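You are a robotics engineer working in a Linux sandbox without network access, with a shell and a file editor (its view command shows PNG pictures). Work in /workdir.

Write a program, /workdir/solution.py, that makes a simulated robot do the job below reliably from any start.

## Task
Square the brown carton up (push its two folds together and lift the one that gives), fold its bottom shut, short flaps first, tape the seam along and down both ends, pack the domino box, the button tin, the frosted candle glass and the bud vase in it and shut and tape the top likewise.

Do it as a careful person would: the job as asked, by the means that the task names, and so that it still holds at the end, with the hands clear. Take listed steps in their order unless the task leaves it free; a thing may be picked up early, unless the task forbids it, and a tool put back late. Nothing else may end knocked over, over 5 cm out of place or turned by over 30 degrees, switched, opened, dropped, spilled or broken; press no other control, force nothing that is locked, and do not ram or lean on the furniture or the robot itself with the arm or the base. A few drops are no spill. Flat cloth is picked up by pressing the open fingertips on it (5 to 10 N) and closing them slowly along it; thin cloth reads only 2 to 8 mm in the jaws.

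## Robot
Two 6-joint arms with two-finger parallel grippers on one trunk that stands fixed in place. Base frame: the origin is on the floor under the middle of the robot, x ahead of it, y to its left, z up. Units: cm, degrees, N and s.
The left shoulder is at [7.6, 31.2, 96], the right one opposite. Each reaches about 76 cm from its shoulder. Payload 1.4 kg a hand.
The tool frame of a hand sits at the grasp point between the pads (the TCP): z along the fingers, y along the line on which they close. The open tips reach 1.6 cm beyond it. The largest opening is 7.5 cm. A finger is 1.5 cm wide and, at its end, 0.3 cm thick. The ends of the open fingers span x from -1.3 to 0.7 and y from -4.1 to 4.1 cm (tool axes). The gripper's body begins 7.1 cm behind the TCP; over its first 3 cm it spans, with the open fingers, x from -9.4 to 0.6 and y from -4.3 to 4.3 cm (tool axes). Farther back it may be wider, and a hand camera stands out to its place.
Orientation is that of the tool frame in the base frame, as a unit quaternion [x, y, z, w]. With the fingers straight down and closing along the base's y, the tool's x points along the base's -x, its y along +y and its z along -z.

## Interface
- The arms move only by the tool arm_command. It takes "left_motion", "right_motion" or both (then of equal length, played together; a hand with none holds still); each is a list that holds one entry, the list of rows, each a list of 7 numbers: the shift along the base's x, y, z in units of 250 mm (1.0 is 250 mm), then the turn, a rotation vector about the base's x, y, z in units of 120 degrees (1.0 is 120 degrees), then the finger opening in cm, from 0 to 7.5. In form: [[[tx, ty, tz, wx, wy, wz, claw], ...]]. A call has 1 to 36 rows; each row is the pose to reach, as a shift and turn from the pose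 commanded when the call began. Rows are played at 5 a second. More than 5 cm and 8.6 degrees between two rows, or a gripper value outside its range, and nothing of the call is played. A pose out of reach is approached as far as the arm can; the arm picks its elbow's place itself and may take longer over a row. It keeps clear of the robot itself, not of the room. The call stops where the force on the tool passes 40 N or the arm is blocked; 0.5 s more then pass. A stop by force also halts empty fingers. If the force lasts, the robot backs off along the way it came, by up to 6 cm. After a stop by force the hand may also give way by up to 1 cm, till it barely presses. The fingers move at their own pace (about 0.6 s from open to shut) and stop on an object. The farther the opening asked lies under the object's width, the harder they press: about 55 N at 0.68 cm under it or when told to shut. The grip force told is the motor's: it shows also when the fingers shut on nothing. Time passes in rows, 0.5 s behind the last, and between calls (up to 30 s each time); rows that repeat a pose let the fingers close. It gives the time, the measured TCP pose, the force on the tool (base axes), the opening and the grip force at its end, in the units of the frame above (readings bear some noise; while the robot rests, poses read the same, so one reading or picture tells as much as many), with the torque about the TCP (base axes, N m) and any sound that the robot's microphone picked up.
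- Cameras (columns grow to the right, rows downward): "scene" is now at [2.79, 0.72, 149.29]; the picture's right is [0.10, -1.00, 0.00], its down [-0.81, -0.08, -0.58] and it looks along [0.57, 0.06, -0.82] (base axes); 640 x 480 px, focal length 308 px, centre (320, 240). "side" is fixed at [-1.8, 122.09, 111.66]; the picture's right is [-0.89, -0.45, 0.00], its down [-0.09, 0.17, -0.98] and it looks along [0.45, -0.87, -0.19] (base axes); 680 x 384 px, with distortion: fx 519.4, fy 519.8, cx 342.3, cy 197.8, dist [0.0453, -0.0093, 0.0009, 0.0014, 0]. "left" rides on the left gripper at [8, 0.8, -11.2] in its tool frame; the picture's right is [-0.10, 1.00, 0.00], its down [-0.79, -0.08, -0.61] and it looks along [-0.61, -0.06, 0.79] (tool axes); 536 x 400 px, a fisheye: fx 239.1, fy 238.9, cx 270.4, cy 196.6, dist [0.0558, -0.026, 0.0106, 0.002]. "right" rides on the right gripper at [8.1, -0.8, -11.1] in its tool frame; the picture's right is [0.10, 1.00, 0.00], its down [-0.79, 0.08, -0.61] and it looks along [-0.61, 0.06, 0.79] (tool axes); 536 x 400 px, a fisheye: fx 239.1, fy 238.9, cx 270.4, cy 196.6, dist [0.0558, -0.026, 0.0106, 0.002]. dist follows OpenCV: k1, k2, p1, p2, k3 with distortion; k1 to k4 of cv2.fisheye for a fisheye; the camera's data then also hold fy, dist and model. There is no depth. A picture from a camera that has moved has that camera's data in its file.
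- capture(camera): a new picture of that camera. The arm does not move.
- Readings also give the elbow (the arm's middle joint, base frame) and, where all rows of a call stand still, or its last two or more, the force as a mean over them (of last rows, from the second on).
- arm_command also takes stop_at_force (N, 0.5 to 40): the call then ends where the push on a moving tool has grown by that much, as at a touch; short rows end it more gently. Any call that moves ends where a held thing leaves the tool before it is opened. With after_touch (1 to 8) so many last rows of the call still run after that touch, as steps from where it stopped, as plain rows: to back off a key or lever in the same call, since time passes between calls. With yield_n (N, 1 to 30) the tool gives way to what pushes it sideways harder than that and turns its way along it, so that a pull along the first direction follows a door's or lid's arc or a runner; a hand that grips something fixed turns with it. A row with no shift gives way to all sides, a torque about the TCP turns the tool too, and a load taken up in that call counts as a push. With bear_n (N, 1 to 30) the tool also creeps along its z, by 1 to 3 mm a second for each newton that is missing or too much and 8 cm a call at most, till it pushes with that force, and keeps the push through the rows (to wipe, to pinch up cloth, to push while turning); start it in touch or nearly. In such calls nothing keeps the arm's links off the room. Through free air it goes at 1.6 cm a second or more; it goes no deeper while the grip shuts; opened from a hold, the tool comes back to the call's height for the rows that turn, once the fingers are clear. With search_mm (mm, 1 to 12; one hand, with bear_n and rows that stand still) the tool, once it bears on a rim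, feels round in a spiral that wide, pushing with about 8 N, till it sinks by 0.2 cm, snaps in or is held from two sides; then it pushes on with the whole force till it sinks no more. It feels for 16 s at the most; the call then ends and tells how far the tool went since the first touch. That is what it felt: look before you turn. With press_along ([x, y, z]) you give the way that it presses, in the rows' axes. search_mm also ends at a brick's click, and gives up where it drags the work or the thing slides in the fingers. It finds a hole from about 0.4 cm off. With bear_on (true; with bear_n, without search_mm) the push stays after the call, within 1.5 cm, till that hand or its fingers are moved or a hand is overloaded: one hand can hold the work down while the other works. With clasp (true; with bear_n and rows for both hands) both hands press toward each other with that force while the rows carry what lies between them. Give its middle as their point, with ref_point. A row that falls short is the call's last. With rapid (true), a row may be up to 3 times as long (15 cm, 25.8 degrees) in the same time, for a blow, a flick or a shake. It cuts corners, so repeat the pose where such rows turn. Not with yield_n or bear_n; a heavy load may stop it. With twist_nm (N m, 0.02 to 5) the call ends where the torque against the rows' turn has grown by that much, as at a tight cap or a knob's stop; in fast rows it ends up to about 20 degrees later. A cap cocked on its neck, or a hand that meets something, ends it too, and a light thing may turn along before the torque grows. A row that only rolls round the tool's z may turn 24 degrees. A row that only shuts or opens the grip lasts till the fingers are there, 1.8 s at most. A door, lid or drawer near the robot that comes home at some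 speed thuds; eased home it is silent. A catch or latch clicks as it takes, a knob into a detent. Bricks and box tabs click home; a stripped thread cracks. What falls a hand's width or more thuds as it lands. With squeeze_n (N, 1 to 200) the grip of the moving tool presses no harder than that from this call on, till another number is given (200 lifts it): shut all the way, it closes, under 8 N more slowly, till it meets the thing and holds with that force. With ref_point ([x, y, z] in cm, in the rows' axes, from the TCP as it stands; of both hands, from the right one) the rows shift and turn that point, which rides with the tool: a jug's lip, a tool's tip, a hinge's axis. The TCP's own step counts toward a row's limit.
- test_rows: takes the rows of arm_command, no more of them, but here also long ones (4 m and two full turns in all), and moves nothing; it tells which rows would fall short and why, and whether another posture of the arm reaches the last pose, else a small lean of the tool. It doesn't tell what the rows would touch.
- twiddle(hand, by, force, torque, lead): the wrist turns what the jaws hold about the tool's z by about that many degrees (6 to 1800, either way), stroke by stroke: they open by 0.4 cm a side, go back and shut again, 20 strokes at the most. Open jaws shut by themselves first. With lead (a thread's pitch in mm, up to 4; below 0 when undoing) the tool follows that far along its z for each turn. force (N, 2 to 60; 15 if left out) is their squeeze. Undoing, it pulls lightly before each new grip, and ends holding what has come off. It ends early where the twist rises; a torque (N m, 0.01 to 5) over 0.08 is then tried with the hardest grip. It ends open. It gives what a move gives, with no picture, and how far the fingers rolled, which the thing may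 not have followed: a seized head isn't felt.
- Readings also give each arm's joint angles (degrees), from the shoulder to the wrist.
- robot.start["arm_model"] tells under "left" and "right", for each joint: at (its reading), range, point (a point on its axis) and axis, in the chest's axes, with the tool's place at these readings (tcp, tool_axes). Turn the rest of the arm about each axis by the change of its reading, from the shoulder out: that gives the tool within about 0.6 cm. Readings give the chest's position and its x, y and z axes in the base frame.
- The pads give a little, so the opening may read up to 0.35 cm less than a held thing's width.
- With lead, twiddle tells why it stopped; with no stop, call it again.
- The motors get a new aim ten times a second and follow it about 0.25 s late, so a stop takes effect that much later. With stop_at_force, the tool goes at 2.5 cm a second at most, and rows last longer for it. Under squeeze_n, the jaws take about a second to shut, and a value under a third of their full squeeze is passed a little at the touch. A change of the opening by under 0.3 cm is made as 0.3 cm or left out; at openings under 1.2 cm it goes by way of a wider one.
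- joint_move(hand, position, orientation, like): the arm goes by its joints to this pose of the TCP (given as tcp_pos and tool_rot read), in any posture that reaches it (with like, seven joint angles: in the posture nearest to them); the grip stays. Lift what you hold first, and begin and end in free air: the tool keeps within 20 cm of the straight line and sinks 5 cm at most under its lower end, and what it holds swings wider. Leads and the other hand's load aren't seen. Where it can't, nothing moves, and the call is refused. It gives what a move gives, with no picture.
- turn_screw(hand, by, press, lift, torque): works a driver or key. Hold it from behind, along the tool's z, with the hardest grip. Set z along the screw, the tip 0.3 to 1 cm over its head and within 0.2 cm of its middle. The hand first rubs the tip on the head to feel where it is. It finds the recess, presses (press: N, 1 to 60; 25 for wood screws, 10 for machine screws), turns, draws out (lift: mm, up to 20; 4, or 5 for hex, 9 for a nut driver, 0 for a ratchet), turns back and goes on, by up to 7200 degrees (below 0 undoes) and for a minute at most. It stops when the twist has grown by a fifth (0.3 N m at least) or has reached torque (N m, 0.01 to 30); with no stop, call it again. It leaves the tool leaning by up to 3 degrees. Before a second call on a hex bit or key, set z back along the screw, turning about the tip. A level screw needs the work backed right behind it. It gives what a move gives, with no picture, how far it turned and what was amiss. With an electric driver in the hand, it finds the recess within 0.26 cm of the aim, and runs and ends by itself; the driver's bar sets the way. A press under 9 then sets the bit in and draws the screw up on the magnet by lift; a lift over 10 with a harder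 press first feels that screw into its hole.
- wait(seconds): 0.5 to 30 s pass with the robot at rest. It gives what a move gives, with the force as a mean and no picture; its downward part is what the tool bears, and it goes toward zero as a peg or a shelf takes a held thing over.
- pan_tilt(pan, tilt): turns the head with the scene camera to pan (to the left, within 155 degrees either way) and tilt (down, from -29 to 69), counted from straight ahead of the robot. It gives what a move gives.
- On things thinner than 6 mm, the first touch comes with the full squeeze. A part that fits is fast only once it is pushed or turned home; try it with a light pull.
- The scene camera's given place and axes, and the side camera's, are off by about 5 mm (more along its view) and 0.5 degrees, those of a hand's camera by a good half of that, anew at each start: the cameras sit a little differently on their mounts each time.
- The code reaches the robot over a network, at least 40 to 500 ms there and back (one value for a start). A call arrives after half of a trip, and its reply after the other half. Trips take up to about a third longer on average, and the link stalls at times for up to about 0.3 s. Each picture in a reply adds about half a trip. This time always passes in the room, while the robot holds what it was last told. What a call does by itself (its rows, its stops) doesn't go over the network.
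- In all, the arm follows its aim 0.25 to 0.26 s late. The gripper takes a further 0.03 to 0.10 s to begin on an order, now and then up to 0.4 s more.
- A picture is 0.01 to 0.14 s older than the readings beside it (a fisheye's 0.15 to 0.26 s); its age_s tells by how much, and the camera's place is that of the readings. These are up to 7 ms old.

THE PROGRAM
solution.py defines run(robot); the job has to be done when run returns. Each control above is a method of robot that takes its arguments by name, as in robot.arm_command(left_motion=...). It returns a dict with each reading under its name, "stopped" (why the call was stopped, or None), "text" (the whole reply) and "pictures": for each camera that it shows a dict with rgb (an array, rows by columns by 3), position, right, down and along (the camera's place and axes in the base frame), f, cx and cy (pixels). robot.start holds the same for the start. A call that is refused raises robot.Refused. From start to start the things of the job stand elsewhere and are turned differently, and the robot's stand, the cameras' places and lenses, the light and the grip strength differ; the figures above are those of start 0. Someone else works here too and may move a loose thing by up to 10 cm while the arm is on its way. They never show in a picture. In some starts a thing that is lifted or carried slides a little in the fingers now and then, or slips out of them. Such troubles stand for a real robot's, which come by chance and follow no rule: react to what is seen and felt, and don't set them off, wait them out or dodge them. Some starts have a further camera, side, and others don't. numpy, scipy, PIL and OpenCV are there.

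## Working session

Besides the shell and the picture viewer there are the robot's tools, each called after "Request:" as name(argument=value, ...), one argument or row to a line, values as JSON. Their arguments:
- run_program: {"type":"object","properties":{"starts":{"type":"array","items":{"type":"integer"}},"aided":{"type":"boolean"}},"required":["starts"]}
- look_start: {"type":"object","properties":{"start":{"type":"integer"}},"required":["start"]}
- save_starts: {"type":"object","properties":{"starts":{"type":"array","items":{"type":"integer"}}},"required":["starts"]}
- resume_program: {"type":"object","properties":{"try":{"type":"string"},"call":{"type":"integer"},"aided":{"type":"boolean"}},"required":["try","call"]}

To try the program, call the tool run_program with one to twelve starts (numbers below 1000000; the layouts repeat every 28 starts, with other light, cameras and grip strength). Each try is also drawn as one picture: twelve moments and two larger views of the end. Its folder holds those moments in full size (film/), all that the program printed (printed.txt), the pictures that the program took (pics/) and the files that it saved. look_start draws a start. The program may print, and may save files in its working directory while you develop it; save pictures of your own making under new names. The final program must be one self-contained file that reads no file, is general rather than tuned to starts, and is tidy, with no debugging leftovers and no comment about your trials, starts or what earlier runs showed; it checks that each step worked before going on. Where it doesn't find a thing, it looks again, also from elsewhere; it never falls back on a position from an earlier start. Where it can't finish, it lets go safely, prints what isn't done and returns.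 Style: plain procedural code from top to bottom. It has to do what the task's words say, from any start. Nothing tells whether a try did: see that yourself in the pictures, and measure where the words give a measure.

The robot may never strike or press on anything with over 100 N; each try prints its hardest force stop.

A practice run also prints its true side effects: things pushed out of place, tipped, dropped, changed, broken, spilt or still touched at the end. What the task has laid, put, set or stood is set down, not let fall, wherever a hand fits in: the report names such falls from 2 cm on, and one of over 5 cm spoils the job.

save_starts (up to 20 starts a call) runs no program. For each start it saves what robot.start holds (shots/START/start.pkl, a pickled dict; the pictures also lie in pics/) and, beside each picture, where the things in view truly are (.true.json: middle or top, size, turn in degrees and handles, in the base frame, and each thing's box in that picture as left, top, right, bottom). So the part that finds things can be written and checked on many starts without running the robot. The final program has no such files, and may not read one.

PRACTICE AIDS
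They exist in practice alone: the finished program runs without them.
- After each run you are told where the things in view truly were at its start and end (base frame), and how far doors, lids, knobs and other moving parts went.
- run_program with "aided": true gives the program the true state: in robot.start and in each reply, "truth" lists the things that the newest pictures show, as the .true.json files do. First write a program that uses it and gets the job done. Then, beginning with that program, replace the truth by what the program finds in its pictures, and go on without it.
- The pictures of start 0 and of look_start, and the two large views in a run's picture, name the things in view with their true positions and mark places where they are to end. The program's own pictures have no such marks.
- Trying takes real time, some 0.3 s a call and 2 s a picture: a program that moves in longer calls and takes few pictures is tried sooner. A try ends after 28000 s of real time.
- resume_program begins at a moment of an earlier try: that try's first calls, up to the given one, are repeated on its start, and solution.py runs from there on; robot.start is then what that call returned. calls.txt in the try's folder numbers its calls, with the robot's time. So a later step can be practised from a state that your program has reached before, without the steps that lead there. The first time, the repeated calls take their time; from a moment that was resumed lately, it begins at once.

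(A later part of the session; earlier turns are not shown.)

Request:
run_program(
  starts=[300,301,302,303,304,305,306,307,308,309,310,311],
)

```text
start 300: the program ran to its end; ended at 1548 s after 789 calls; force stops 0; side effects: none; picture: runs/143_start300/film.png
truly, at the start (base frame, cm): brown carton middle [48.6, -13.8, 74.2], turned -81.0 degrees; domino box middle [56.6, 27.9, 75.7], turned -8.0 degrees; brown carton inside top [44.2, -14.5, 81.8], turned -81.0 degrees; button tin middle [58.5, 14.8, 75.7], turned -2.0 degrees; frosted candle glass middle [64.7, 5.1, 77.2], turned -133.0 degrees; bud vase middle [69.9, -25.3, 77.6], turned -152.0 degrees; brown carton back bottom flap middle [42.2, -30.0, 75.1], turned to 0.0 degrees (shut 90.0, open 0.0); brown carton front bottom flap middle [39.8, -15.2, 74.2], turned to 0.0 degrees (shut 90.0, open 0.0); brown carton left bottom flap middle [39.6, -11.7, 74.8], turned to 0.0 degrees (shut 90.0, open 0.0); brown carton back wall middle [51.0, -28.6, 75.1], turned to 178.0 degrees (shut 90.0, open 0.0); brown carton left wall middle [48.0, -10.3, 74.8], turned to 2.0 degrees (shut 90.0, open 0.0); short shaker middle [42.5, 30.0, 76.7], turned -101.0 degrees; brown carton back top flap middle [59.7, -27.2, 75.1], turned to 0.0 degrees (shut 90.0, open 0.0); brown carton front top flap middle [57.3, -12.4, 74.2], turned to 0.0 degrees (shut 90.0, open 0.0); brown carton left top flap middle [56.4, -9.0, 74.8], turned to 0.0 degrees (shut 90.0, open 0.0); tall shaker middle [46.5, 16.0, 78.7], turned -81.0 degrees
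truly, at the end (base frame, cm): brown carton middle [45.0, -11.1, 79.2], turned 168.0 degrees; domino box middle [50.0, -0.1, 76.4], turned -12.0 degrees; brown carton inside top [46.5, -3.6, 74.8], turned 168.0 degrees; button tin middle [47.6, -6.7, 76.3], turned -8.0 degrees; frosted candle glass middle [38.8, -4.9, 77.9], turned 34.0 degrees; bud vase middle [38.9, 2.9, 78.3], turned 17.0 degrees; short shaker middle [42.5, 30.0, 76.7], turned -101.0 degrees; tall shaker middle [46.2, 16.7, 78.7], turned -83.0 degrees; red tape gun middle [55.0, -50.7, 76.9], turned 6.0 degrees; brown carton front top flap middle [45.8, -7.3, 84.3], turned to 90.3 degrees (shut 90.0, open 0.0)
truly, parts that move: brown carton back bottom flap turns from 90 (shut) to 0 (open) degrees: 0 at the start, -8.5 to 90.4 on the way, 90 at the end; brown carton front bottom flap turns from 90 (shut) to 0 (open) degrees: 0 at the start, -5.7 to 90.3 on the way, 90 at the end; brown carton left bottom flap turns from 90 (shut) to 0 (open) degrees: 0 at the start, 0 to 169.6 on the way, 89.7 at the end; brown carton back wall turns from 90 (shut) to 0 (open) degrees: 178 at the start, 50.5 to 178 on the way, 91.5 at the end; brown carton left wall turns from 90 (shut) to 0 (open) degrees: 2 at the start, 2 to 129.5 on the way, 88.5 at the end; brown carton back top flap turns from 90 (shut) to 0 (open) degrees: 0 at the start, -1 to 90.3 on the way, 90.3 at the end; brown carton front top flap turns from 90 (shut) to 0 (open) degrees: 0 at the start, -13.4 to 90.3 on the way, 90.3 at the end; brown carton left top flap turns from 90 (shut) to 0 (open) degrees: 0 at the start, -5.7 to 138.6 on the way, 90 at the end
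Trouble: stopped in row 6 (left hand): the held thing left the tool; the commanded pose is now the measured one
Trouble: the domino box was missed
Trouble: the domino box was missed
Trouble: the domino box was missed
Trouble: the domino box was missed
Trouble: the domino box was missed
The carton is packed and taped shut.

start 301: the program ran to its end; ended at 1255 s after 732 calls; force stops 0; side effects: none; picture: runs/143_start301/film.png
truly, at the start (base frame, cm): brown carton middle [34.5, 5.5, 74.2], turned -84.0 degrees; domino box middle [38.8, 24.7, 75.7], turned 98.0 degrees; brown carton inside top [30.1, 5.0, 81.8], turned -84.0 degrees; button tin middle [56.6, -3.7, 75.7], turned 161.0 degrees; frosted candle glass middle [59.2, -23.2, 77.2], turned 133.0 degrees; bud vase middle [29.1, -25.7, 77.6], turned -125.0 degrees; brown carton back bottom flap middle [27.3, -10.4, 75.1], turned to 0.0 degrees (shut 90.0, open 0.0); brown carton back wall middle [36.1, -9.5, 75.1], turned to 178.0 degrees (shut 90.0, open 0.0); tall shaker middle [31.5, 26.0, 78.7], turned -81.0 degrees; brown carton left wall middle [34.1, 8.9, 74.8], turned to 2.0 degrees (shut 90.0, open 0.0); brown carton left bottom flap middle [25.7, 8.0, 74.8], turned to 0.0 degrees (shut 90.0, open 0.0); brown carton back top flap middle [44.9, -8.5, 75.1], turned to 0.0 degrees (shut 90.0, open 0.0); brown carton front bottom flap middle [25.7, 4.5, 74.2], turned to 0.0 degrees (shut 90.0, open 0.0); brown carton left top flap middle [42.6, 9.9, 74.8], turned to 0.0 degrees (shut 90.0, open 0.0); brown carton front top flap middle [43.3, 6.4, 74.2], turned to 0.0 degrees (shut 90.0, open 0.0); short shaker middle [27.5, 40.0, 76.7], turned -101.0 degrees
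truly, at the end (base frame, cm): brown carton middle [40.5, -6.0, 79.2], turned 166.0 degrees; domino box middle [44.9, 4.7, 76.3], turned 165.0 degrees; brown carton inside top [42.3, 1.4, 74.8], turned 166.0 degrees; button tin middle [42.8, -2.1, 76.3], turned 168.0 degrees; frosted candle glass middle [33.5, 0.4, 77.9], turned -142.0 degrees; bud vase middle [35.2, 8.2, 78.3], turned -72.0 degrees; short shaker middle [27.5, 40.0, 76.7], turned -101.0 degrees; tall shaker middle [31.5, 26.0, 78.7], turned -81.0 degrees; red tape gun middle [39.8, -40.3, 76.9], turned 6.0 degrees; brown carton back top flap middle [43.0, 5.2, 84.3], turned to 90.3 degrees (shut 90.0, open 0.0); brown carton right top flap middle [35.1, 3.3, 83.9], turned to 90.0 degrees (shut 90.0, open 0.0); brown carton back wall middle [43.9, 8.9, 79.2], turned to 91.2 degrees (shut 90.0, open 0.0)
truly, parts that move: brown carton back bottom flap turns from 90 (shut) to 0 (open) degrees: 0 at the start, -6.4 to 90.3 on the way, 90 at the end; brown carton back wall turns from 90 (shut) to 0 (open) degrees: 178 at the start, 51.7 to 178 on the way, 91.2 at the end; brown carton left wall turns from 90 (shut) to 0 (open) degrees: 2 at the start, 2 to 128.3 on the way, 88.8 at the end; brown carton left bottom flap turns from 90 (shut) to 0 (open) degrees: 0 at the start, 0 to 170.5 on the way, 89.7 at the end; brown carton back top flap turns from 90 (shut) to 0 (open) degrees: 0 at the start, -0.4 to 90.3 on the way, 90.3 at the end; brown carton front bottom flap turns from 90 (shut) to 0 (open) degrees: 0 at the start, -6.6 to 90.3 on the way, 90 at the end; brown carton left top flap turns from 90 (shut) to 0 (open) degrees: 0 at the start, -5.6 to 138 on the way, 90 at the end; brown carton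 front top flap turns from 90 (shut) to 0 (open) degrees: 0 at the start, -10.4 to 90.3 on the way, 90.3 at the end
The carton is packed and taped shut.

start 302: the program ran to its end; ended at 1382 s after 767 calls; force stops 0; side effects: none; picture: runs/143_start302/film.png
truly, at the start (base frame, cm): domino box middle [54.4, 31.1, 75.7], turned -58.0 degrees; brown carton inside top [33.4, -1.6, 81.8], turned -114.0 degrees; button tin middle [54.2, 14.6, 75.7], turned -144.0 degrees; frosted candle glass middle [55.0, -20.2, 77.2], turned -23.0 degrees; bud vase middle [46.9, -23.5, 77.6], turned 163.0 degrees; brown carton left bottom flap middle [31.1, 3.3, 74.8], turned to 0.0 degrees (shut 90.0, open 0.0); tall shaker middle [31.5, 26.0, 78.7], turned -81.0 degrees; brown carton front bottom flap middle [29.3, 0.2, 74.2], turned to 0.0 degrees (shut 90.0, open 0.0); brown carton left wall middle [38.9, -0.2, 74.8], turned to 2.0 degrees (shut 90.0, open 0.0); red tape gun middle [39.9, -40.8, 76.9], turned 6.0 degrees; brown carton left top flap middle [46.7, -3.6, 74.8], turned to 0.0 degrees (shut 90.0, open 0.0); brown carton front top flap middle [45.6, -7.0, 74.2], turned to 0.0 degrees (shut 90.0, open 0.0); brown carton back bottom flap middle [23.3, -13.5, 75.1], turned to 0.0 degrees (shut 90.0, open 0.0); brown carton right top flap middle [37.8, -23.7, 74.4], turned to -0.0 degrees (shut 90.0, open 0.0); brown carton right wall middle [30.0, -20.3, 74.4], turned to 2.0 degrees (shut 90.0, open 0.0); brown carton back wall middle [31.4, -17.1, 75.1], turned to 178.0 degrees (shut 90.0, open 0.0)
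truly, at the end (base frame, cm): brown carton middle [41.1, -5.2, 79.2], turned 169.0 degrees; domino box middle [45.5, 6.1, 76.3], turned -11.0 degrees; brown carton inside top [42.6, 2.3, 74.8], turned 169.0 degrees; button tin middle [43.1, -0.8, 76.3], turned 174.0 degrees; frosted candle glass middle [35.2, 1.6, 77.3], turned 68.0 degrees; bud vase middle [35.3, 8.6, 78.3], turned -112.0 degrees; short shaker middle [27.5, 40.0, 76.7], turned -101.0 degrees; tall shaker middle [31.5, 26.0, 78.7], turned -81.0 degrees; red tape gun middle [40.4, -41.0, 76.9], turned 6.0 degrees; brown carton back top flap middle [43.0, 6.2, 84.3], turned to 90.3 degrees (shut 90.0, open 0.0); brown carton back wall middle [43.8, 9.9, 79.2], turned to 91.4 degrees (shut 90.0, open 0.0); brown carton right top flap middle [35.2, 3.8, 83.9], turned to 90.0 degrees (shut 90.0, open 0.0)
truly, parts that move: brown carton left bottom flap turns from 90 (shut) to 0 (open) degrees: 0 at the start, 0 to 169.8 on the way, 89.7 at the end; brown carton front bottom flap turns from 90 (shut) to 0 (open) degrees: 0 at the start, -6.4 to 90.3 on the way, 90 at the end; brown carton left wall turns from 90 (shut) to 0 (open) degrees: 2 at the start, 2 to 125.7 on the way, 88.6 at the end; brown carton left top flap turns from 90 (shut) to 0 (open) degrees: 0 at the start, -5.9 to 138.6 on the way, 90 at the end; brown carton front top flap turns from 90 (shut) to 0 (open) degrees: 0 at the start, -8 to 90.3 on the way, 90.3 at the end; brown carton back bottom flap turns from 90 (shut) to 0 (open) degrees: 0 at the start, -6.3 to 90.4 on the way, 90 at the end; brown carton right top flap turns from 90 (shut) to 0 (open) degrees: -0 at the start, -4.8 to 111.5 on the way, 90 at the end; brown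 carton right wall turns from 90 (shut) to 0 (open) degrees: 2 at the start, 2 to 88.7 on the way, 88.6 at the end
Trouble: stopped in row 8 (right hand): the held thing left the tool; the commanded pose is now the measured one
Trouble: the frosted candle glass is not where it was
The carton is packed and taped shut.

start 303: the program ran to its end; ended at 1161 s after 687 calls; force stops 0; side effects: none; picture: runs/143_start303/film.png
truly, at the start (base frame, cm): brown carton middle [38.4, -2.7, 74.2], turned -112.0 degrees; domino box middle [54.3, 48.5, 75.7], turned -58.0 degrees; brown carton inside top [34.3, -1.0, 81.8], turned -112.0 degrees; button tin middle [59.3, 9.0, 75.7], turned -89.0 degrees; frosted candle glass middle [61.7, -22.0, 77.2], turned 114.0 degrees; bud vase middle [52.8, -26.7, 77.6], turned 152.0 degrees; short shaker middle [27.5, 40.0, 76.7], turned -101.0 degrees; tall shaker middle [31.5, 26.0, 78.7], turned -81.0 degrees; red tape gun middle [39.9, -40.8, 76.9], turned 6.0 degrees; brown carton right top flap middle [39.4, -23.0, 74.4], turned to -0.0 degrees (shut 90.0, open 0.0); brown carton right wall middle [31.5, -19.9, 74.4], turned to 2.0 degrees (shut 90.0, open 0.0); brown carton back top flap middle [41.0, -19.9, 75.1], turned to 0.0 degrees (shut 90.0, open 0.0); brown carton right bottom flap middle [23.6, -16.7, 74.4], turned to -0.0 degrees (shut 90.0, open 0.0); brown carton back wall middle [32.8, -16.6, 75.1], turned to 178.0 degrees (shut 90.0, open 0.0); brown carton back bottom flap middle [24.6, -13.3, 75.1], turned to 0.0 degrees (shut 90.0, open 0.0)
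truly, at the end (base frame, cm): brown carton middle [41.5, -5.5, 79.2], turned 167.0 degrees; domino box middle [46.7, 5.6, 76.4], turned -14.0 degrees; brown carton inside top [43.2, 2.0, 74.8], turned 167.0 degrees; button tin middle [43.9, -1.2, 76.3], turned -10.0 degrees; frosted candle glass middle [35.1, 1.0, 77.9], turned 180.0 degrees; bud vase middle [35.7, 8.0, 78.3], turned -141.0 degrees; short shaker middle [27.5, 40.0, 76.7], turned -101.0 degrees; tall shaker middle [31.5, 26.0, 78.7], turned -81.0 degrees; red tape gun middle [40.3, -41.0, 76.9], turned 6.0 degrees; brown carton back top flap middle [43.8, 5.9, 84.3], turned to 90.3 degrees (shut 90.0, open 0.0); brown carton back wall middle [44.6, 9.6, 79.2], turned to 91.3 degrees (shut 90.0, open 0.0); brown carton right top flap middle [35.9, 3.8, 83.9], turned to 90.0 degrees (shut 90.0, open 0.0)
truly, parts that move: brown carton right top flap turns from 90 (shut) to 0 (open) degrees: -0 at the start, -3.2 to 112.8 on the way, 90 at the end; brown carton right wall turns from 90 (shut) to 0 (open) degrees: 2 at the start, 2 to 89.2 on the way, 88.7 at the end; brown carton back top flap turns from 90 (shut) to 0 (open) degrees: 0 at the start, -0.8 to 90.3 on the way, 90.3 at the end; brown carton right bottom flap turns from 90 (shut) to 0 (open) degrees: -0 at the start, -0 to 164 on the way, 89.7 at the end; brown carton back wall turns from 90 (shut) to 0 (open) degrees: 178 at the start, 55.3 to 178 on the way, 91.3 at the end; brown carton back bottom flap turns from 90 (shut) to 0 (open) degrees: 0 at the start, -7 to 90.4 on the way, 90 at the end; brown carton left bottom flap turns from 90 (shut) to 0 (open) degrees: 0 at the start, 0 to 170.6 on the way, 89.7 at the end; brown carton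 left wall turns from 90 (shut) to 0 (open) degrees: 2 at the start, 2 to 124.7 on the way, 88.7 at the end
The carton is packed and taped shut.

start 304: the program ran to its end; ended at 1212 s after 670 calls; force stops 0; side effects: none; picture: runs/143_start304/film.png
truly, at the start (base frame, cm): brown carton middle [40.6, -2.0, 74.2], turned -92.0 degrees; domino box middle [59.4, 44.1, 75.7], turned 19.0 degrees; brown carton inside top [36.1, -1.8, 81.8], turned -92.0 degrees; button tin middle [53.4, 25.0, 75.7], turned -127.0 degrees; frosted candle glass middle [56.3, -10.8, 77.2], turned 169.0 degrees; bud vase middle [64.1, -27.6, 77.6], turned 114.0 degrees; tall shaker middle [31.5, 26.0, 78.7], turned -81.0 degrees; red tape gun middle [39.9, -40.8, 76.9], turned 6.0 degrees; short shaker middle [27.5, 40.0, 76.7], turned -101.0 degrees; brown carton left bottom flap middle [32.2, 1.9, 74.8], turned to 0.0 degrees (shut 90.0, open 0.0); brown carton left wall middle [40.7, 1.6, 74.8], turned to 2.0 degrees (shut 90.0, open 0.0); brown carton front bottom flap middle [31.7, -1.6, 74.2], turned to 0.0 degrees (shut 90.0, open 0.0); brown carton left top flap middle [49.2, 1.3, 74.8], turned to 0.0 degrees (shut 90.0, open 0.0); brown carton right bottom flap middle [31.5, -20.1, 74.4], turned to -0.0 degrees (shut 90.0, open 0.0); brown carton back bottom flap middle [31.2, -16.6, 75.1], turned to 0.0 degrees (shut 90.0, open 0.0); brown carton front top flap middle [49.5, -2.3, 74.2], turned to 0.0 degrees (shut 90.0, open 0.0)
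truly, at the end (base frame, cm): brown carton middle [41.6, -4.7, 79.2], turned 169.0 degrees; domino box middle [45.8, 6.4, 76.3], turned -10.0 degrees; brown carton inside top [43.0, 2.8, 74.8], turned 169.0 degrees; button tin middle [43.6, -0.1, 76.3], turned 173.0 degrees; frosted candle glass middle [35.2, 1.4, 77.9], turned -144.0 degrees; bud vase middle [35.2, 9.3, 78.3], turned -75.0 degrees; short shaker middle [27.5, 40.0, 76.7], turned -101.0 degrees; tall shaker middle [31.5, 26.0, 78.7], turned -81.0 degrees; red tape gun middle [40.2, -40.7, 76.9], turned 6.0 degrees; brown carton back top flap middle [43.4, 6.7, 84.3], turned to 90.3 degrees (shut 90.0, open 0.0); brown carton back wall middle [44.1, 10.5, 79.2], turned to 91.3 degrees (shut 90.0, open 0.0); brown carton right top flap middle [35.6, 4.3, 83.9], turned to 90.0 degrees (shut 90.0, open 0.0)
truly, parts that move: brown carton left bottom flap turns from 90 (shut) to 0 (open) degrees: 0 at the start, 0 to 170.5 on the way, 89.7 at the end; brown carton left wall turns from 90 (shut) to 0 (open) degrees: 2 at the start, 2 to 127.4 on the way, 88.7 at the end; brown carton front bottom flap turns from 90 (shut) to 0 (open) degrees: 0 at the start, -5.6 to 90.3 on the way, 90 at the end; brown carton left top flap turns from 90 (shut) to 0 (open) degrees: 0 at the start, -5.7 to 138.2 on the way, 90 at the end; brown carton right bottom flap turns from 90 (shut) to 0 (open) degrees: -0 at the start, -0 to 161.4 on the way, 89.7 at the end; brown carton back bottom flap turns from 90 (shut) to 0 (open) degrees: 0 at the start, -6.5 to 90.4 on the way, 90 at the end; brown carton front top flap turns from 90 (shut) to 0 (open) degrees: 0 at the start, -17.9 to 90.3 on the way, 90.3 at the end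; brown carton back wall turns from 90 (shut) to 0 (open) degrees: 178 at the start, 52.6 to 178 on the way, 91.3 at the end
The carton is packed and taped shut.

start 305: the program ran to its end; ended at 1369 s after 681 calls; force stops 0; side effects: none; picture: runs/143_start305/film.png
truly, at the start (base frame, cm): brown carton middle [50.1, -3.2, 74.2], turned -80.0 degrees; domino box middle [65.6, 23.6, 75.7], turned 105.0 degrees; brown carton inside top [45.7, -4.0, 81.8], turned -80.0 degrees; button tin middle [52.6, 40.2, 75.7], turned 147.0 degrees; frosted candle glass middle [63.8, -30.5, 77.2], turned -110.0 degrees; bud vase middle [41.0, -33.1, 77.6], turned 114.0 degrees; short shaker middle [42.5, 35.0, 76.7], turned -101.0 degrees; brown carton back bottom flap middle [43.9, -19.5, 75.1], turned to 0.0 degrees (shut 90.0, open 0.0); brown carton front bottom flap middle [41.3, -4.7, 74.2], turned to 0.0 degrees (shut 90.0, open 0.0); brown carton left bottom flap middle [41.1, -1.2, 74.8], turned to 0.0 degrees (shut 90.0, open 0.0); brown carton back wall middle [52.6, -18.0, 75.1], turned to 178.0 degrees (shut 90.0, open 0.0); brown carton left wall middle [49.5, 0.3, 74.8], turned to 2.0 degrees (shut 90.0, open 0.0); tall shaker middle [46.5, 21.0, 78.7], turned -81.0 degrees; brown carton back top flap middle [61.4, -16.5, 75.1], turned to 0.0 degrees (shut 90.0, open 0.0); brown carton front top flap middle [58.8, -1.7, 74.2], turned to 0.0 degrees (shut 90.0, open 0.0); brown carton left top flap middle [57.8, 1.7, 74.8], turned to 0.0 degrees (shut 90.0, open 0.0)
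truly, at the end (base frame, cm): brown carton middle [43.6, -5.9, 79.2], turned 170.0 degrees; domino box middle [47.4, 5.2, 76.3], turned 170.0 degrees; brown carton inside top [44.9, 1.6, 74.8], turned 170.0 degrees; button tin middle [45.4, -1.8, 76.3], turned 174.0 degrees; frosted candle glass middle [36.1, 0.2, 77.9], turned 119.0 degrees; bud vase middle [37.1, 8.0, 78.3], turned -160.0 degrees; short shaker middle [42.5, 35.0, 76.7], turned -101.0 degrees; tall shaker middle [46.5, 21.0, 78.7], turned -81.0 degrees; red tape gun middle [53.8, -45.5, 76.9], turned 7.0 degrees
truly, parts that move: brown carton back bottom flap turns from 90 (shut) to 0 (open) degrees: 0 at the start, -4.7 to 90.4 on the way, 90 at the end; brown carton front bottom flap turns from 90 (shut) to 0 (open) degrees: 0 at the start, -6.3 to 90.3 on the way, 90 at the end; brown carton left bottom flap turns from 90 (shut) to 0 (open) degrees: 0 at the start, 0 to 169.6 on the way, 89.7 at the end; brown carton back wall turns from 90 (shut) to 0 (open) degrees: 178 at the start, 48.6 to 178 on the way, 91.4 at the end; brown carton left wall turns from 90 (shut) to 0 (open) degrees: 2 at the start, 2 to 131.4 on the way, 88.6 at the end; brown carton back top flap turns from 90 (shut) to 0 (open) degrees: 0 at the start, -0.7 to 90.3 on the way, 90.3 at the end; brown carton front top flap turns from 90 (shut) to 0 (open) degrees: 0 at the start, -9.9 to 90.3 on the way, 90.3 at the end; brown carton left top flap turns from 90 (shut) to 0 (open) degrees: 0 at the start, -5.7 to 138.7 on the way, 90 at the end
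The carton is packed and taped shut.

start 306: the program ran to its end; ended at 1235 s after 660 calls; force stops 0; side effects: none; picture: runs/143_start306/film.png
truly, at the start (base frame, cm): brown carton middle [39.7, 3.4, 74.2], turned -73.0 degrees; domino box middle [60.6, 24.4, 75.7], turned 113.0 degrees; brown carton inside top [35.5, 2.1, 81.8], turned -73.0 degrees; button tin middle [66.3, 4.5, 75.7], turned 160.0 degrees; frosted candle glass middle [43.1, -25.7, 77.2], turned 138.0 degrees; bud vase middle [65.0, -12.4, 77.6], turned -91.0 degrees; tall shaker middle [41.5, 26.0, 78.7], turned -81.0 degrees; brown carton left bottom flap middle [30.6, 4.3, 74.8], turned to 0.0 degrees (shut 90.0, open 0.0); brown carton left wall middle [38.7, 6.8, 74.8], turned to 2.0 degrees (shut 90.0, open 0.0); brown carton front bottom flap middle [31.2, 0.8, 74.2], turned to 0.0 degrees (shut 90.0, open 0.0); brown carton left top flap middle [46.8, 9.3, 74.8], turned to 0.0 degrees (shut 90.0, open 0.0); brown carton front top flap middle [48.2, 6.1, 74.2], turned to 0.0 degrees (shut 90.0, open 0.0); short shaker middle [37.5, 40.0, 76.7], turned -101.0 degrees; red tape gun middle [49.9, -40.8, 76.9], turned 6.0 degrees; brown carton back bottom flap middle [35.7, -13.5, 75.1], turned to 0.0 degrees (shut 90.0, open 0.0); brown carton back wall middle [44.2, -10.9, 75.1], turned to 178.0 degrees (shut 90.0, open 0.0)
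truly, at the end (base frame, cm): brown carton middle [41.8, -5.1, 79.2], turned 167.0 degrees; domino box middle [46.6, 5.8, 76.3], turned 167.0 degrees; brown carton inside top [43.5, 2.4, 74.8], turned 167.0 degrees; button tin middle [44.4, -0.9, 76.3], turned 166.0 degrees; frosted candle glass middle [35.0, 1.1, 77.9], turned -10.0 degrees; bud vase middle [36.1, 9.0, 78.3], turned 16.0 degrees; short shaker middle [37.5, 40.0, 76.7], turned -101.0 degrees; tall shaker middle [41.5, 26.0, 78.7], turned -81.0 degrees; red tape gun middle [49.9, -40.8, 76.9], turned 6.0 degrees; brown carton back top flap middle [44.0, 6.2, 84.3], turned to 90.3 degrees (shut 90.0, open 0.0); brown carton right top flap middle [36.2, 4.2, 83.9], turned to 90.0 degrees (shut 90.0, open 0.0); brown carton back wall middle [44.9, 9.9, 79.2], turned to 91.3 degrees (shut 90.0, open 0.0)
truly, parts that move: brown carton left bottom flap turns from 90 (shut) to 0 (open) degrees: 0 at the start, 0 to 168.6 on the way, 89.7 at the end; brown carton left wall turns from 90 (shut) to 0 (open) degrees: 2 at the start, 2 to 125.2 on the way, 88.7 at the end; brown carton front bottom flap turns from 90 (shut) to 0 (open) degrees: 0 at the start, -6.4 to 90.3 on the way, 90 at the end; brown carton left top flap turns from 90 (shut) to 0 (open) degrees: 0 at the start, -5.8 to 138.6 on the way, 90 at the end; brown carton front top flap turns from 90 (shut) to 0 (open) degrees: 0 at the start, -18.3 to 90.3 on the way, 90.3 at the end; brown carton back bottom flap turns from 90 (shut) to 0 (open) degrees: 0 at the start, -7.4 to 90.3 on the way, 90 at the end; brown carton back wall turns from 90 (shut) to 0 (open) degrees: 178 at the start, 54.8 to 178 on the way, 91.3 at the end; brown carton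 right bottom flap turns from 90 (shut) to 0 (open) degrees: -0 at the start, -0 to 163 on the way, 89.7 at the end
The carton is packed and taped shut.

start 307: the program ran to its end; ended at 1342 s after 705 calls; force stops 0; side effects: none; picture: runs/143_start307/film.png
truly, at the start (base frame, cm): brown carton middle [44.4, 3.3, 74.2], turned -58.0 degrees; domino box middle [73.3, 36.3, 75.7], turned 21.0 degrees; brown carton inside top [40.6, 1.0, 81.8], turned -58.0 degrees; button tin middle [66.5, 18.6, 75.7], turned 119.0 degrees; frosted candle glass middle [69.2, -3.7, 77.2], turned 108.0 degrees; bud vase middle [57.2, -27.2, 77.6], turned -42.0 degrees; tall shaker middle [41.5, 26.0, 78.7], turned -81.0 degrees; brown carton left bottom flap middle [35.3, 1.8, 74.8], turned to 0.0 degrees (shut 90.0, open 0.0); brown carton left wall middle [42.5, 6.3, 74.8], turned to 2.0 degrees (shut 90.0, open 0.0); red tape gun middle [49.9, -40.8, 76.9], turned 6.0 degrees; brown carton front bottom flap middle [36.8, -1.4, 74.2], turned to 0.0 degrees (shut 90.0, open 0.0); brown carton left top flap middle [49.8, 10.8, 74.8], turned to 0.0 degrees (shut 90.0, open 0.0); short shaker middle [37.5, 40.0, 76.7], turned -101.0 degrees; brown carton front top flap middle [51.9, 8.0, 74.2], turned to 0.0 degrees (shut 90.0, open 0.0); brown carton right bottom flap middle [46.9, -16.9, 74.4], turned to -0.0 degrees (shut 90.0, open 0.0); brown carton back bottom flap middle [44.7, -14.1, 75.1], turned to 0.0 degrees (shut 90.0, open 0.0)
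truly, at the end (base frame, cm): brown carton middle [41.4, -5.1, 79.2], turned 167.0 degrees; domino box middle [46.2, 5.4, 76.3], turned -15.0 degrees; brown carton inside top [43.1, 2.4, 74.8], turned 167.0 degrees; button tin middle [43.8, -1.0, 76.3], turned 167.0 degrees; frosted candle glass middle [35.3, 0.7, 77.9], turned -147.0 degrees; bud vase middle [35.8, 8.9, 78.3], turned 55.0 degrees; short shaker middle [37.5, 40.0, 76.7], turned -101.0 degrees; tall shaker middle [41.5, 26.0, 78.7], turned -81.0 degrees; red tape gun middle [49.7, -40.8, 76.9], turned 8.0 degrees; brown carton back top flap middle [43.7, 6.3, 84.3], turned to 90.3 degrees (shut 90.0, open 0.0); brown carton right top flap middle [35.8, 4.2, 83.9], turned to 90.0 degrees (shut 90.0, open 0.0); brown carton back wall middle [44.5, 10.0, 79.2], turned to 91.3 degrees (shut 90.0, open 0.0)
truly, parts that move: brown carton left bottom flap turns from 90 (shut) to 0 (open) degrees: 0 at the start, 0 to 169.8 on the way, 89.7 at the end; brown carton left wall turns from 90 (shut) to 0 (open) degrees: 2 at the start, 2 to 127.3 on the way, 88.7 at the end; brown carton front bottom flap turns from 90 (shut) to 0 (open) degrees: 0 at the start, -5.2 to 90.3 on the way, 90 at the end; brown carton left top flap turns from 90 (shut) to 0 (open) degrees: 0 at the start, -5.6 to 138.2 on the way, 90 at the end; brown carton front top flap turns from 90 (shut) to 0 (open) degrees: 0 at the start, -17.2 to 90.3 on the way, 90.3 at the end; brown carton right bottom flap turns from 90 (shut) to 0 (open) degrees: -0 at the start, -0 to 159.6 on the way, 89.7 at the end; brown carton back bottom flap turns from 90 (shut) to 0 (open) degrees: 0 at the start, -9.8 to 90.3 on the way, 90 at the end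; brown carton back top flap turns from 90 (shut) to 0 (open) degrees: 0 at the start, -0.8 to 90.3 on the way, 90.3 at the end
The carton is packed and taped shut.

start 308: the program ran to its end; ended at 1127 s after 660 calls; force stops 0; side effects: none; picture: runs/143_start308/film.png
truly, at the start (base frame, cm): domino box middle [59.1, 27.3, 75.7], turned 164.0 degrees; brown carton inside top [47.5, 4.4, 81.8], turned -109.0 degrees; button tin middle [66.0, 39.7, 75.7], turned -44.0 degrees; frosted candle glass middle [42.8, -30.8, 77.2], turned -21.0 degrees; bud vase middle [64.6, -17.7, 77.6], turned -165.0 degrees; brown carton back bottom flap middle [38.5, -8.4, 75.1], turned to 0.0 degrees (shut 90.0, open 0.0); brown carton right bottom flap middle [37.7, -11.8, 74.4], turned to -0.0 degrees (shut 90.0, open 0.0); brown carton back wall middle [46.9, -11.2, 75.1], turned to 178.0 degrees (shut 90.0, open 0.0); brown carton front bottom flap middle [43.3, 5.8, 74.2], turned to 0.0 degrees (shut 90.0, open 0.0); brown carton back top flap middle [55.3, -14.1, 75.1], turned to 0.0 degrees (shut 90.0, open 0.0); brown carton left bottom flap middle [44.8, 9.0, 74.8], turned to 0.0 degrees (shut 90.0, open 0.0); short shaker middle [42.5, 35.0, 76.7], turned -101.0 degrees; brown carton left wall middle [52.9, 6.3, 74.8], turned to 2.0 degrees (shut 90.0, open 0.0); brown carton front top flap middle [60.2, 0.1, 74.2], turned to 0.0 degrees (shut 90.0, open 0.0); brown carton left top flap middle [60.9, 3.6, 74.8], turned to 0.0 degrees (shut 90.0, open 0.0); tall shaker middle [46.5, 21.0, 78.7], turned -81.0 degrees
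truly, at the end (base frame, cm): brown carton middle [43.6, -5.3, 79.2], turned 167.0 degrees; domino box middle [48.2, 6.0, 76.3], turned 163.0 degrees; brown carton inside top [45.4, 2.2, 74.8], turned 167.0 degrees; button tin middle [45.9, -1.0, 76.3], turned -9.0 degrees; frosted candle glass middle [37.1, 1.2, 77.9], turned 61.0 degrees; bud vase middle [38.1, 8.8, 78.3], turned -61.0 degrees; short shaker middle [42.5, 35.0, 76.7], turned -101.0 degrees; tall shaker middle [46.5, 21.0, 78.7], turned -81.0 degrees; red tape gun middle [54.6, -45.2, 76.9], turned 5.0 degrees; brown carton right top flap middle [38.0, 4.0, 83.9], turned to 90.0 degrees (shut 90.0, open 0.0); brown carton back top flap middle [45.9, 6.1, 84.3], turned to 90.3 degrees (shut 90.0, open 0.0)
truly, parts that move: brown carton back bottom flap turns from 90 (shut) to 0 (open) degrees: 0 at the start, -7.3 to 90.3 on the way, 90 at the end; brown carton right bottom flap turns from 90 (shut) to 0 (open) degrees: -0 at the start, -0 to 157.7 on the way, 89.7 at the end; brown carton back wall turns from 90 (shut) to 0 (open) degrees: 178 at the start, 54.5 to 178 on the way, 91.3 at the end; brown carton front bottom flap turns from 90 (shut) to 0 (open) degrees: 0 at the start, -7.4 to 90.4 on the way, 90 at the end; brown carton back top flap turns from 90 (shut) to 0 (open) degrees: 0 at the start, -1.5 to 90.3 on the way, 90.3 at the end; brown carton left bottom flap turns from 90 (shut) to 0 (open) degrees: 0 at the start, 0 to 169.8 on the way, 89.7 at the end; brown carton left wall turns from 90 (shut) to 0 (open) degrees: 2 at the start, 2 to 125.5 on the way, 88.7 at the end; brown carton front top flap turns from 90 (shut) to 0 (open) degrees: 0 at the start, -18.7 to 90.3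 on the way, 90.3 at the end
Trouble: stopped in row 1 (left hand): the held thing left the tool; the commanded pose is now the measured one
The carton is packed and taped shut.

start 309: the program ran to its end; ended at 1461 s after 704 calls; force stops 0; side effects: none; picture: runs/143_start309/film.png
truly, at the start (base frame, cm): brown carton middle [33.3, 4.8, 74.2], turned -94.0 degrees; domino box middle [46.7, 23.7, 75.7], turned 36.0 degrees; brown carton inside top [28.9, 5.1, 81.8], turned -94.0 degrees; button tin middle [60.7, 35.5, 75.7], turned -139.0 degrees; frosted candle glass middle [56.8, -15.4, 77.2], turned 36.0 degrees; bud vase middle [49.5, -27.3, 77.6], turned 168.0 degrees; short shaker middle [27.5, 40.0, 76.7], turned -101.0 degrees; red tape gun middle [39.9, -40.8, 76.9], turned 6.0 degrees; tall shaker middle [31.5, 26.0, 78.7], turned -81.0 degrees; brown carton right wall middle [32.2, -13.7, 74.4], turned to 2.0 degrees (shut 90.0, open 0.0); brown carton right bottom flap middle [23.7, -13.1, 74.4], turned to -0.0 degrees (shut 90.0, open 0.0); brown carton right top flap middle [40.7, -14.2, 74.4], turned to -0.0 degrees (shut 90.0, open 0.0); brown carton back wall middle [32.4, -10.2, 75.1], turned to 178.0 degrees (shut 90.0, open 0.0); brown carton back bottom flap middle [23.5, -9.6, 75.1], turned to 0.0 degrees (shut 90.0, open 0.0); brown carton back top flap middle [41.3, -10.7, 75.1], turned to 0.0 degrees (shut 90.0, open 0.0)
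truly, at the end (base frame, cm): brown carton middle [41.1, -5.0, 79.2], turned 167.0 degrees; domino box middle [45.8, 6.1, 76.3], turned -14.0 degrees; brown carton inside top [42.8, 2.5, 74.8], turned 167.0 degrees; button tin middle [43.5, -0.8, 76.3], turned 170.0 degrees; frosted candle glass middle [34.8, 1.3, 77.9], turned 37.0 degrees; bud vase middle [35.4, 8.5, 78.3], turned -171.0 degrees; short shaker middle [27.5, 40.0, 76.7], turned -101.0 degrees; red tape gun middle [39.2, -42.4, 76.9], turned 12.0 degrees; tall shaker middle [31.5, 26.0, 78.7], turned -81.0 degrees; brown carton back top flap middle [43.3, 6.4, 84.3], turned to 90.3 degrees (shut 90.0, open 0.0); brown carton right top flap middle [35.4, 4.3, 83.9], turned to 90.0 degrees (shut 90.0, open 0.0); brown carton back wall middle [44.1, 10.1, 79.2], turned to 91.4 degrees (shut 90.0, open 0.0)
truly, parts that move: brown carton right wall turns from 90 (shut) to 0 (open) degrees: 2 at the start, 2 to 128.1 on the way, 88.6 at the end; brown carton right bottom flap turns from 90 (shut) to 0 (open) degrees: -0 at the start, -0 to 161.3 on the way, 89.7 at the end; brown carton right top flap turns from 90 (shut) to 0 (open) degrees: -0 at the start, -3.3 to 111.9 on the way, 90 at the end; brown carton back wall turns from 90 (shut) to 0 (open) degrees: 178 at the start, 51.9 to 178 on the way, 91.4 at the end; brown carton back bottom flap turns from 90 (shut) to 0 (open) degrees: 0 at the start, -5.8 to 90.4 on the way, 90 at the end; brown carton back top flap turns from 90 (shut) to 0 (open) degrees: 0 at the start, -1 to 90.3 on the way, 90.3 at the end; brown carton left wall turns from 90 (shut) to 0 (open) degrees: 2 at the start, 2 to 128.1 on the way, 88.6 at the end; brown carton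 left top flap turns from 90 (shut) to 0 (open) degrees: 0 at the start, -5.5 to 138.1 on the way, 90 at the end
Trouble: stopped in row 4 (right hand): the held thing left the tool; the commanded pose is now the measured one
The carton is packed and taped shut.

start 310: the program ran to its end; ended at 1225 s after 693 calls; force stops 0; side effects: none; picture: runs/143_start310/film.png
truly, at the start (base frame, cm): brown carton middle [45.9, 0.6, 74.2], turned -94.0 degrees; domino box middle [76.9, 38.0, 75.7], turned -177.0 degrees; brown carton inside top [41.4, 0.9, 81.8], turned -94.0 degrees; button tin middle [66.2, 24.9, 75.7], turned 152.0 degrees; frosted candle glass middle [71.4, -9.8, 77.2], turned 155.0 degrees; bud vase middle [73.3, -26.9, 77.6], turned -66.0 degrees; brown carton back bottom flap middle [35.9, -13.7, 75.1], turned to 0.0 degrees (shut 90.0, open 0.0); brown carton back wall middle [44.7, -14.4, 75.1], turned to 178.0 degrees (shut 90.0, open 0.0); short shaker middle [42.5, 40.0, 76.7], turned -101.0 degrees; brown carton front bottom flap middle [37.0, 1.2, 74.2], turned to 0.0 degrees (shut 90.0, open 0.0); brown carton left bottom flap middle [37.6, 4.7, 74.8], turned to 0.0 degrees (shut 90.0, open 0.0); brown carton back top flap middle [53.6, -15.0, 75.1], turned to 0.0 degrees (shut 90.0, open 0.0); brown carton left wall middle [46.1, 4.1, 74.8], turned to 2.0 degrees (shut 90.0, open 0.0); tall shaker middle [46.5, 26.0, 78.7], turned -81.0 degrees; brown carton front top flap middle [54.7, -0.1, 74.2], turned to 0.0 degrees (shut 90.0, open 0.0); brown carton left top flap middle [54.6, 3.4, 74.8], turned to 0.0 degrees (shut 90.0, open 0.0)
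truly, at the end (base frame, cm): brown carton middle [43.7, -5.7, 79.2], turned 169.0 degrees; domino box middle [47.9, 5.1, 76.3], turned 167.0 degrees; brown carton inside top [45.2, 1.8, 74.8], turned 169.0 degrees; button tin middle [46.1, -1.5, 76.3], turned 169.0 degrees; frosted candle glass middle [37.4, -0.1, 77.9], turned -50.0 degrees; bud vase middle [37.8, 8.5, 78.3], turned 92.0 degrees; short shaker middle [42.5, 40.0, 76.7], turned -101.0 degrees; tall shaker middle [46.5, 26.0, 78.7], turned -81.0 degrees; red tape gun middle [54.5, -40.5, 76.9], turned 7.0 degrees; brown carton back top flap middle [45.6, 5.7, 84.3], turned to 90.3 degrees (shut 90.0, open 0.0); brown carton right top flap middle [37.8, 3.4, 83.9], turned to 90.0 degrees (shut 90.0, open 0.0)
truly, parts that move: brown carton back bottom flap turns from 90 (shut) to 0 (open) degrees: 0 at the start, -8 to 90.4 on the way, 90 at the end; brown carton back wall turns from 90 (shut) to 0 (open) degrees: 178 at the start, 52.5 to 178 on the way, 91.4 at the end; brown carton front bottom flap turns from 90 (shut) to 0 (open) degrees: 0 at the start, -6.6 to 90.4 on the way, 90 at the end; brown carton left bottom flap turns from 90 (shut) to 0 (open) degrees: 0 at the start, 0 to 167.7 on the way, 89.7 at the end; brown carton back top flap turns from 90 (shut) to 0 (open) degrees: 0 at the start, -0.9 to 90.3 on the way, 90.3 at the end; brown carton left wall turns from 90 (shut) to 0 (open) degrees: 2 at the start, 2 to 127.5 on the way, 88.6 at the end; brown carton front top flap turns from 90 (shut) to 0 (open) degrees: 0 at the start, -13.7 to 90.3 on the way, 90.3 at the end; brown carton left top flap turns from 90 (shut) to 0 (open) degrees: 0 at the start, -5.7 to 138.6 on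 the way, 90 at the end
The carton is packed and taped shut.

start 311: the program ran to its end; ended at 1217 s after 682 calls; force stops 0; side effects: none; picture: runs/143_start311/film.png
truly, at the start (base frame, cm): brown carton middle [34.5, 5.5, 74.2], turned -90.0 degrees; domino box middle [55.8, 20.7, 75.7], turned -171.0 degrees; brown carton inside top [30.0, 5.5, 81.8], turned -90.0 degrees; button tin middle [54.7, 30.5, 75.7], turned 125.0 degrees; frosted candle glass middle [54.8, -4.5, 77.2], turned -79.0 degrees; bud vase middle [51.6, -26.7, 77.6], turned -38.0 degrees; tall shaker middle [31.5, 26.0, 78.7], turned -81.0 degrees; brown carton left wall middle [34.5, 9.0, 74.8], turned to 2.0 degrees (shut 90.0, open 0.0); brown carton back bottom flap middle [25.6, -9.5, 75.1], turned to 0.0 degrees (shut 90.0, open 0.0); brown carton left bottom flap middle [26.0, 9.0, 74.8], turned to 0.0 degrees (shut 90.0, open 0.0); brown carton left top flap middle [43.0, 9.0, 74.8], turned to 0.0 degrees (shut 90.0, open 0.0); brown carton back wall middle [34.5, -9.5, 75.1], turned to 178.0 degrees (shut 90.0, open 0.0); short shaker middle [27.5, 40.0, 76.7], turned -101.0 degrees; brown carton front bottom flap middle [25.6, 5.5, 74.2], turned to 0.0 degrees (shut 90.0, open 0.0); brown carton front top flap middle [43.4, 5.5, 74.2], turned to 0.0 degrees (shut 90.0, open 0.0); brown carton back top flap middle [43.4, -9.5, 75.1], turned to 0.0 degrees (shut 90.0, open 0.0)
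truly, at the end (base frame, cm): brown carton middle [40.8, -5.5, 79.2], turned 168.0 degrees; domino box middle [45.1, 5.2, 76.3], turned 166.0 degrees; brown carton inside top [42.4, 2.0, 74.8], turned 168.0 degrees; button tin middle [43.0, -1.6, 76.3], turned 171.0 degrees; frosted candle glass middle [34.6, 0.6, 77.9], turned -66.0 degrees; bud vase middle [35.0, 8.2, 78.3], turned -20.0 degrees; short shaker middle [27.5, 40.0, 76.7], turned -101.0 degrees; tall shaker middle [31.5, 26.0, 78.7], turned -81.0 degrees; red tape gun middle [40.1, -40.8, 76.9], turned 6.0 degrees; brown carton back top flap middle [42.8, 5.8, 84.3], turned to 90.3 degrees (shut 90.0, open 0.0); brown carton back wall middle [43.6, 9.6, 79.2], turned to 91.4 degrees (shut 90.0, open 0.0); brown carton right top flap middle [35.0, 3.6, 83.9], turned to 90.0 degrees (shut 90.0, open 0.0)
truly, parts that move: brown carton left wall turns from 90 (shut) to 0 (open) degrees: 2 at the start, 2 to 125.1 on the way, 88.6 at the end; brown carton back bottom flap turns from 90 (shut) to 0 (open) degrees: 0 at the start, -5.7 to 90.4 on the way, 90 at the end; brown carton left bottom flap turns from 90 (shut) to 0 (open) degrees: 0 at the start, 0 to 170.9 on the way, 89.7 at the end; brown carton left top flap turns from 90 (shut) to 0 (open) degrees: 0 at the start, -5.6 to 137.3 on the way, 90 at the end; brown carton back wall turns from 90 (shut) to 0 (open) degrees: 178 at the start, 54.9 to 178 on the way, 91.4 at the end; brown carton front bottom flap turns from 90 (shut) to 0 (open) degrees: 0 at the start, -6.1 to 90.4 on the way, 90 at the end; brown carton front top flap turns from 90 (shut) to 0 (open) degrees: 0 at the start, -10 to 90.3 on the way, 90.2 at the end; brown carton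 back top flap turns from 90 (shut) to 0 (open) degrees: 0 at the start, -0.6 to 90.3 on the way, 90.3 at the end
The carton is packed and taped shut.
```

```bash
cd /workdir && cp solution.py final_143.py && cp -r src src_143 && ls runs/143_start300 && grep -n "left the tool" runs/143_start300/calls.txt | head; sed -n 1,5p runs/143_start300/calls.txt | cut -c1-200; ls runs/143_start300/pics | wc -l
```

```text
calls.txt
film
film.png
pics
printed.txt
solution.py
1 2.6 s arm_command
2 4.0 s pan_tilt
3 4.5 s capture
4 6.6 s capture
5 7.2 s capture
314
```

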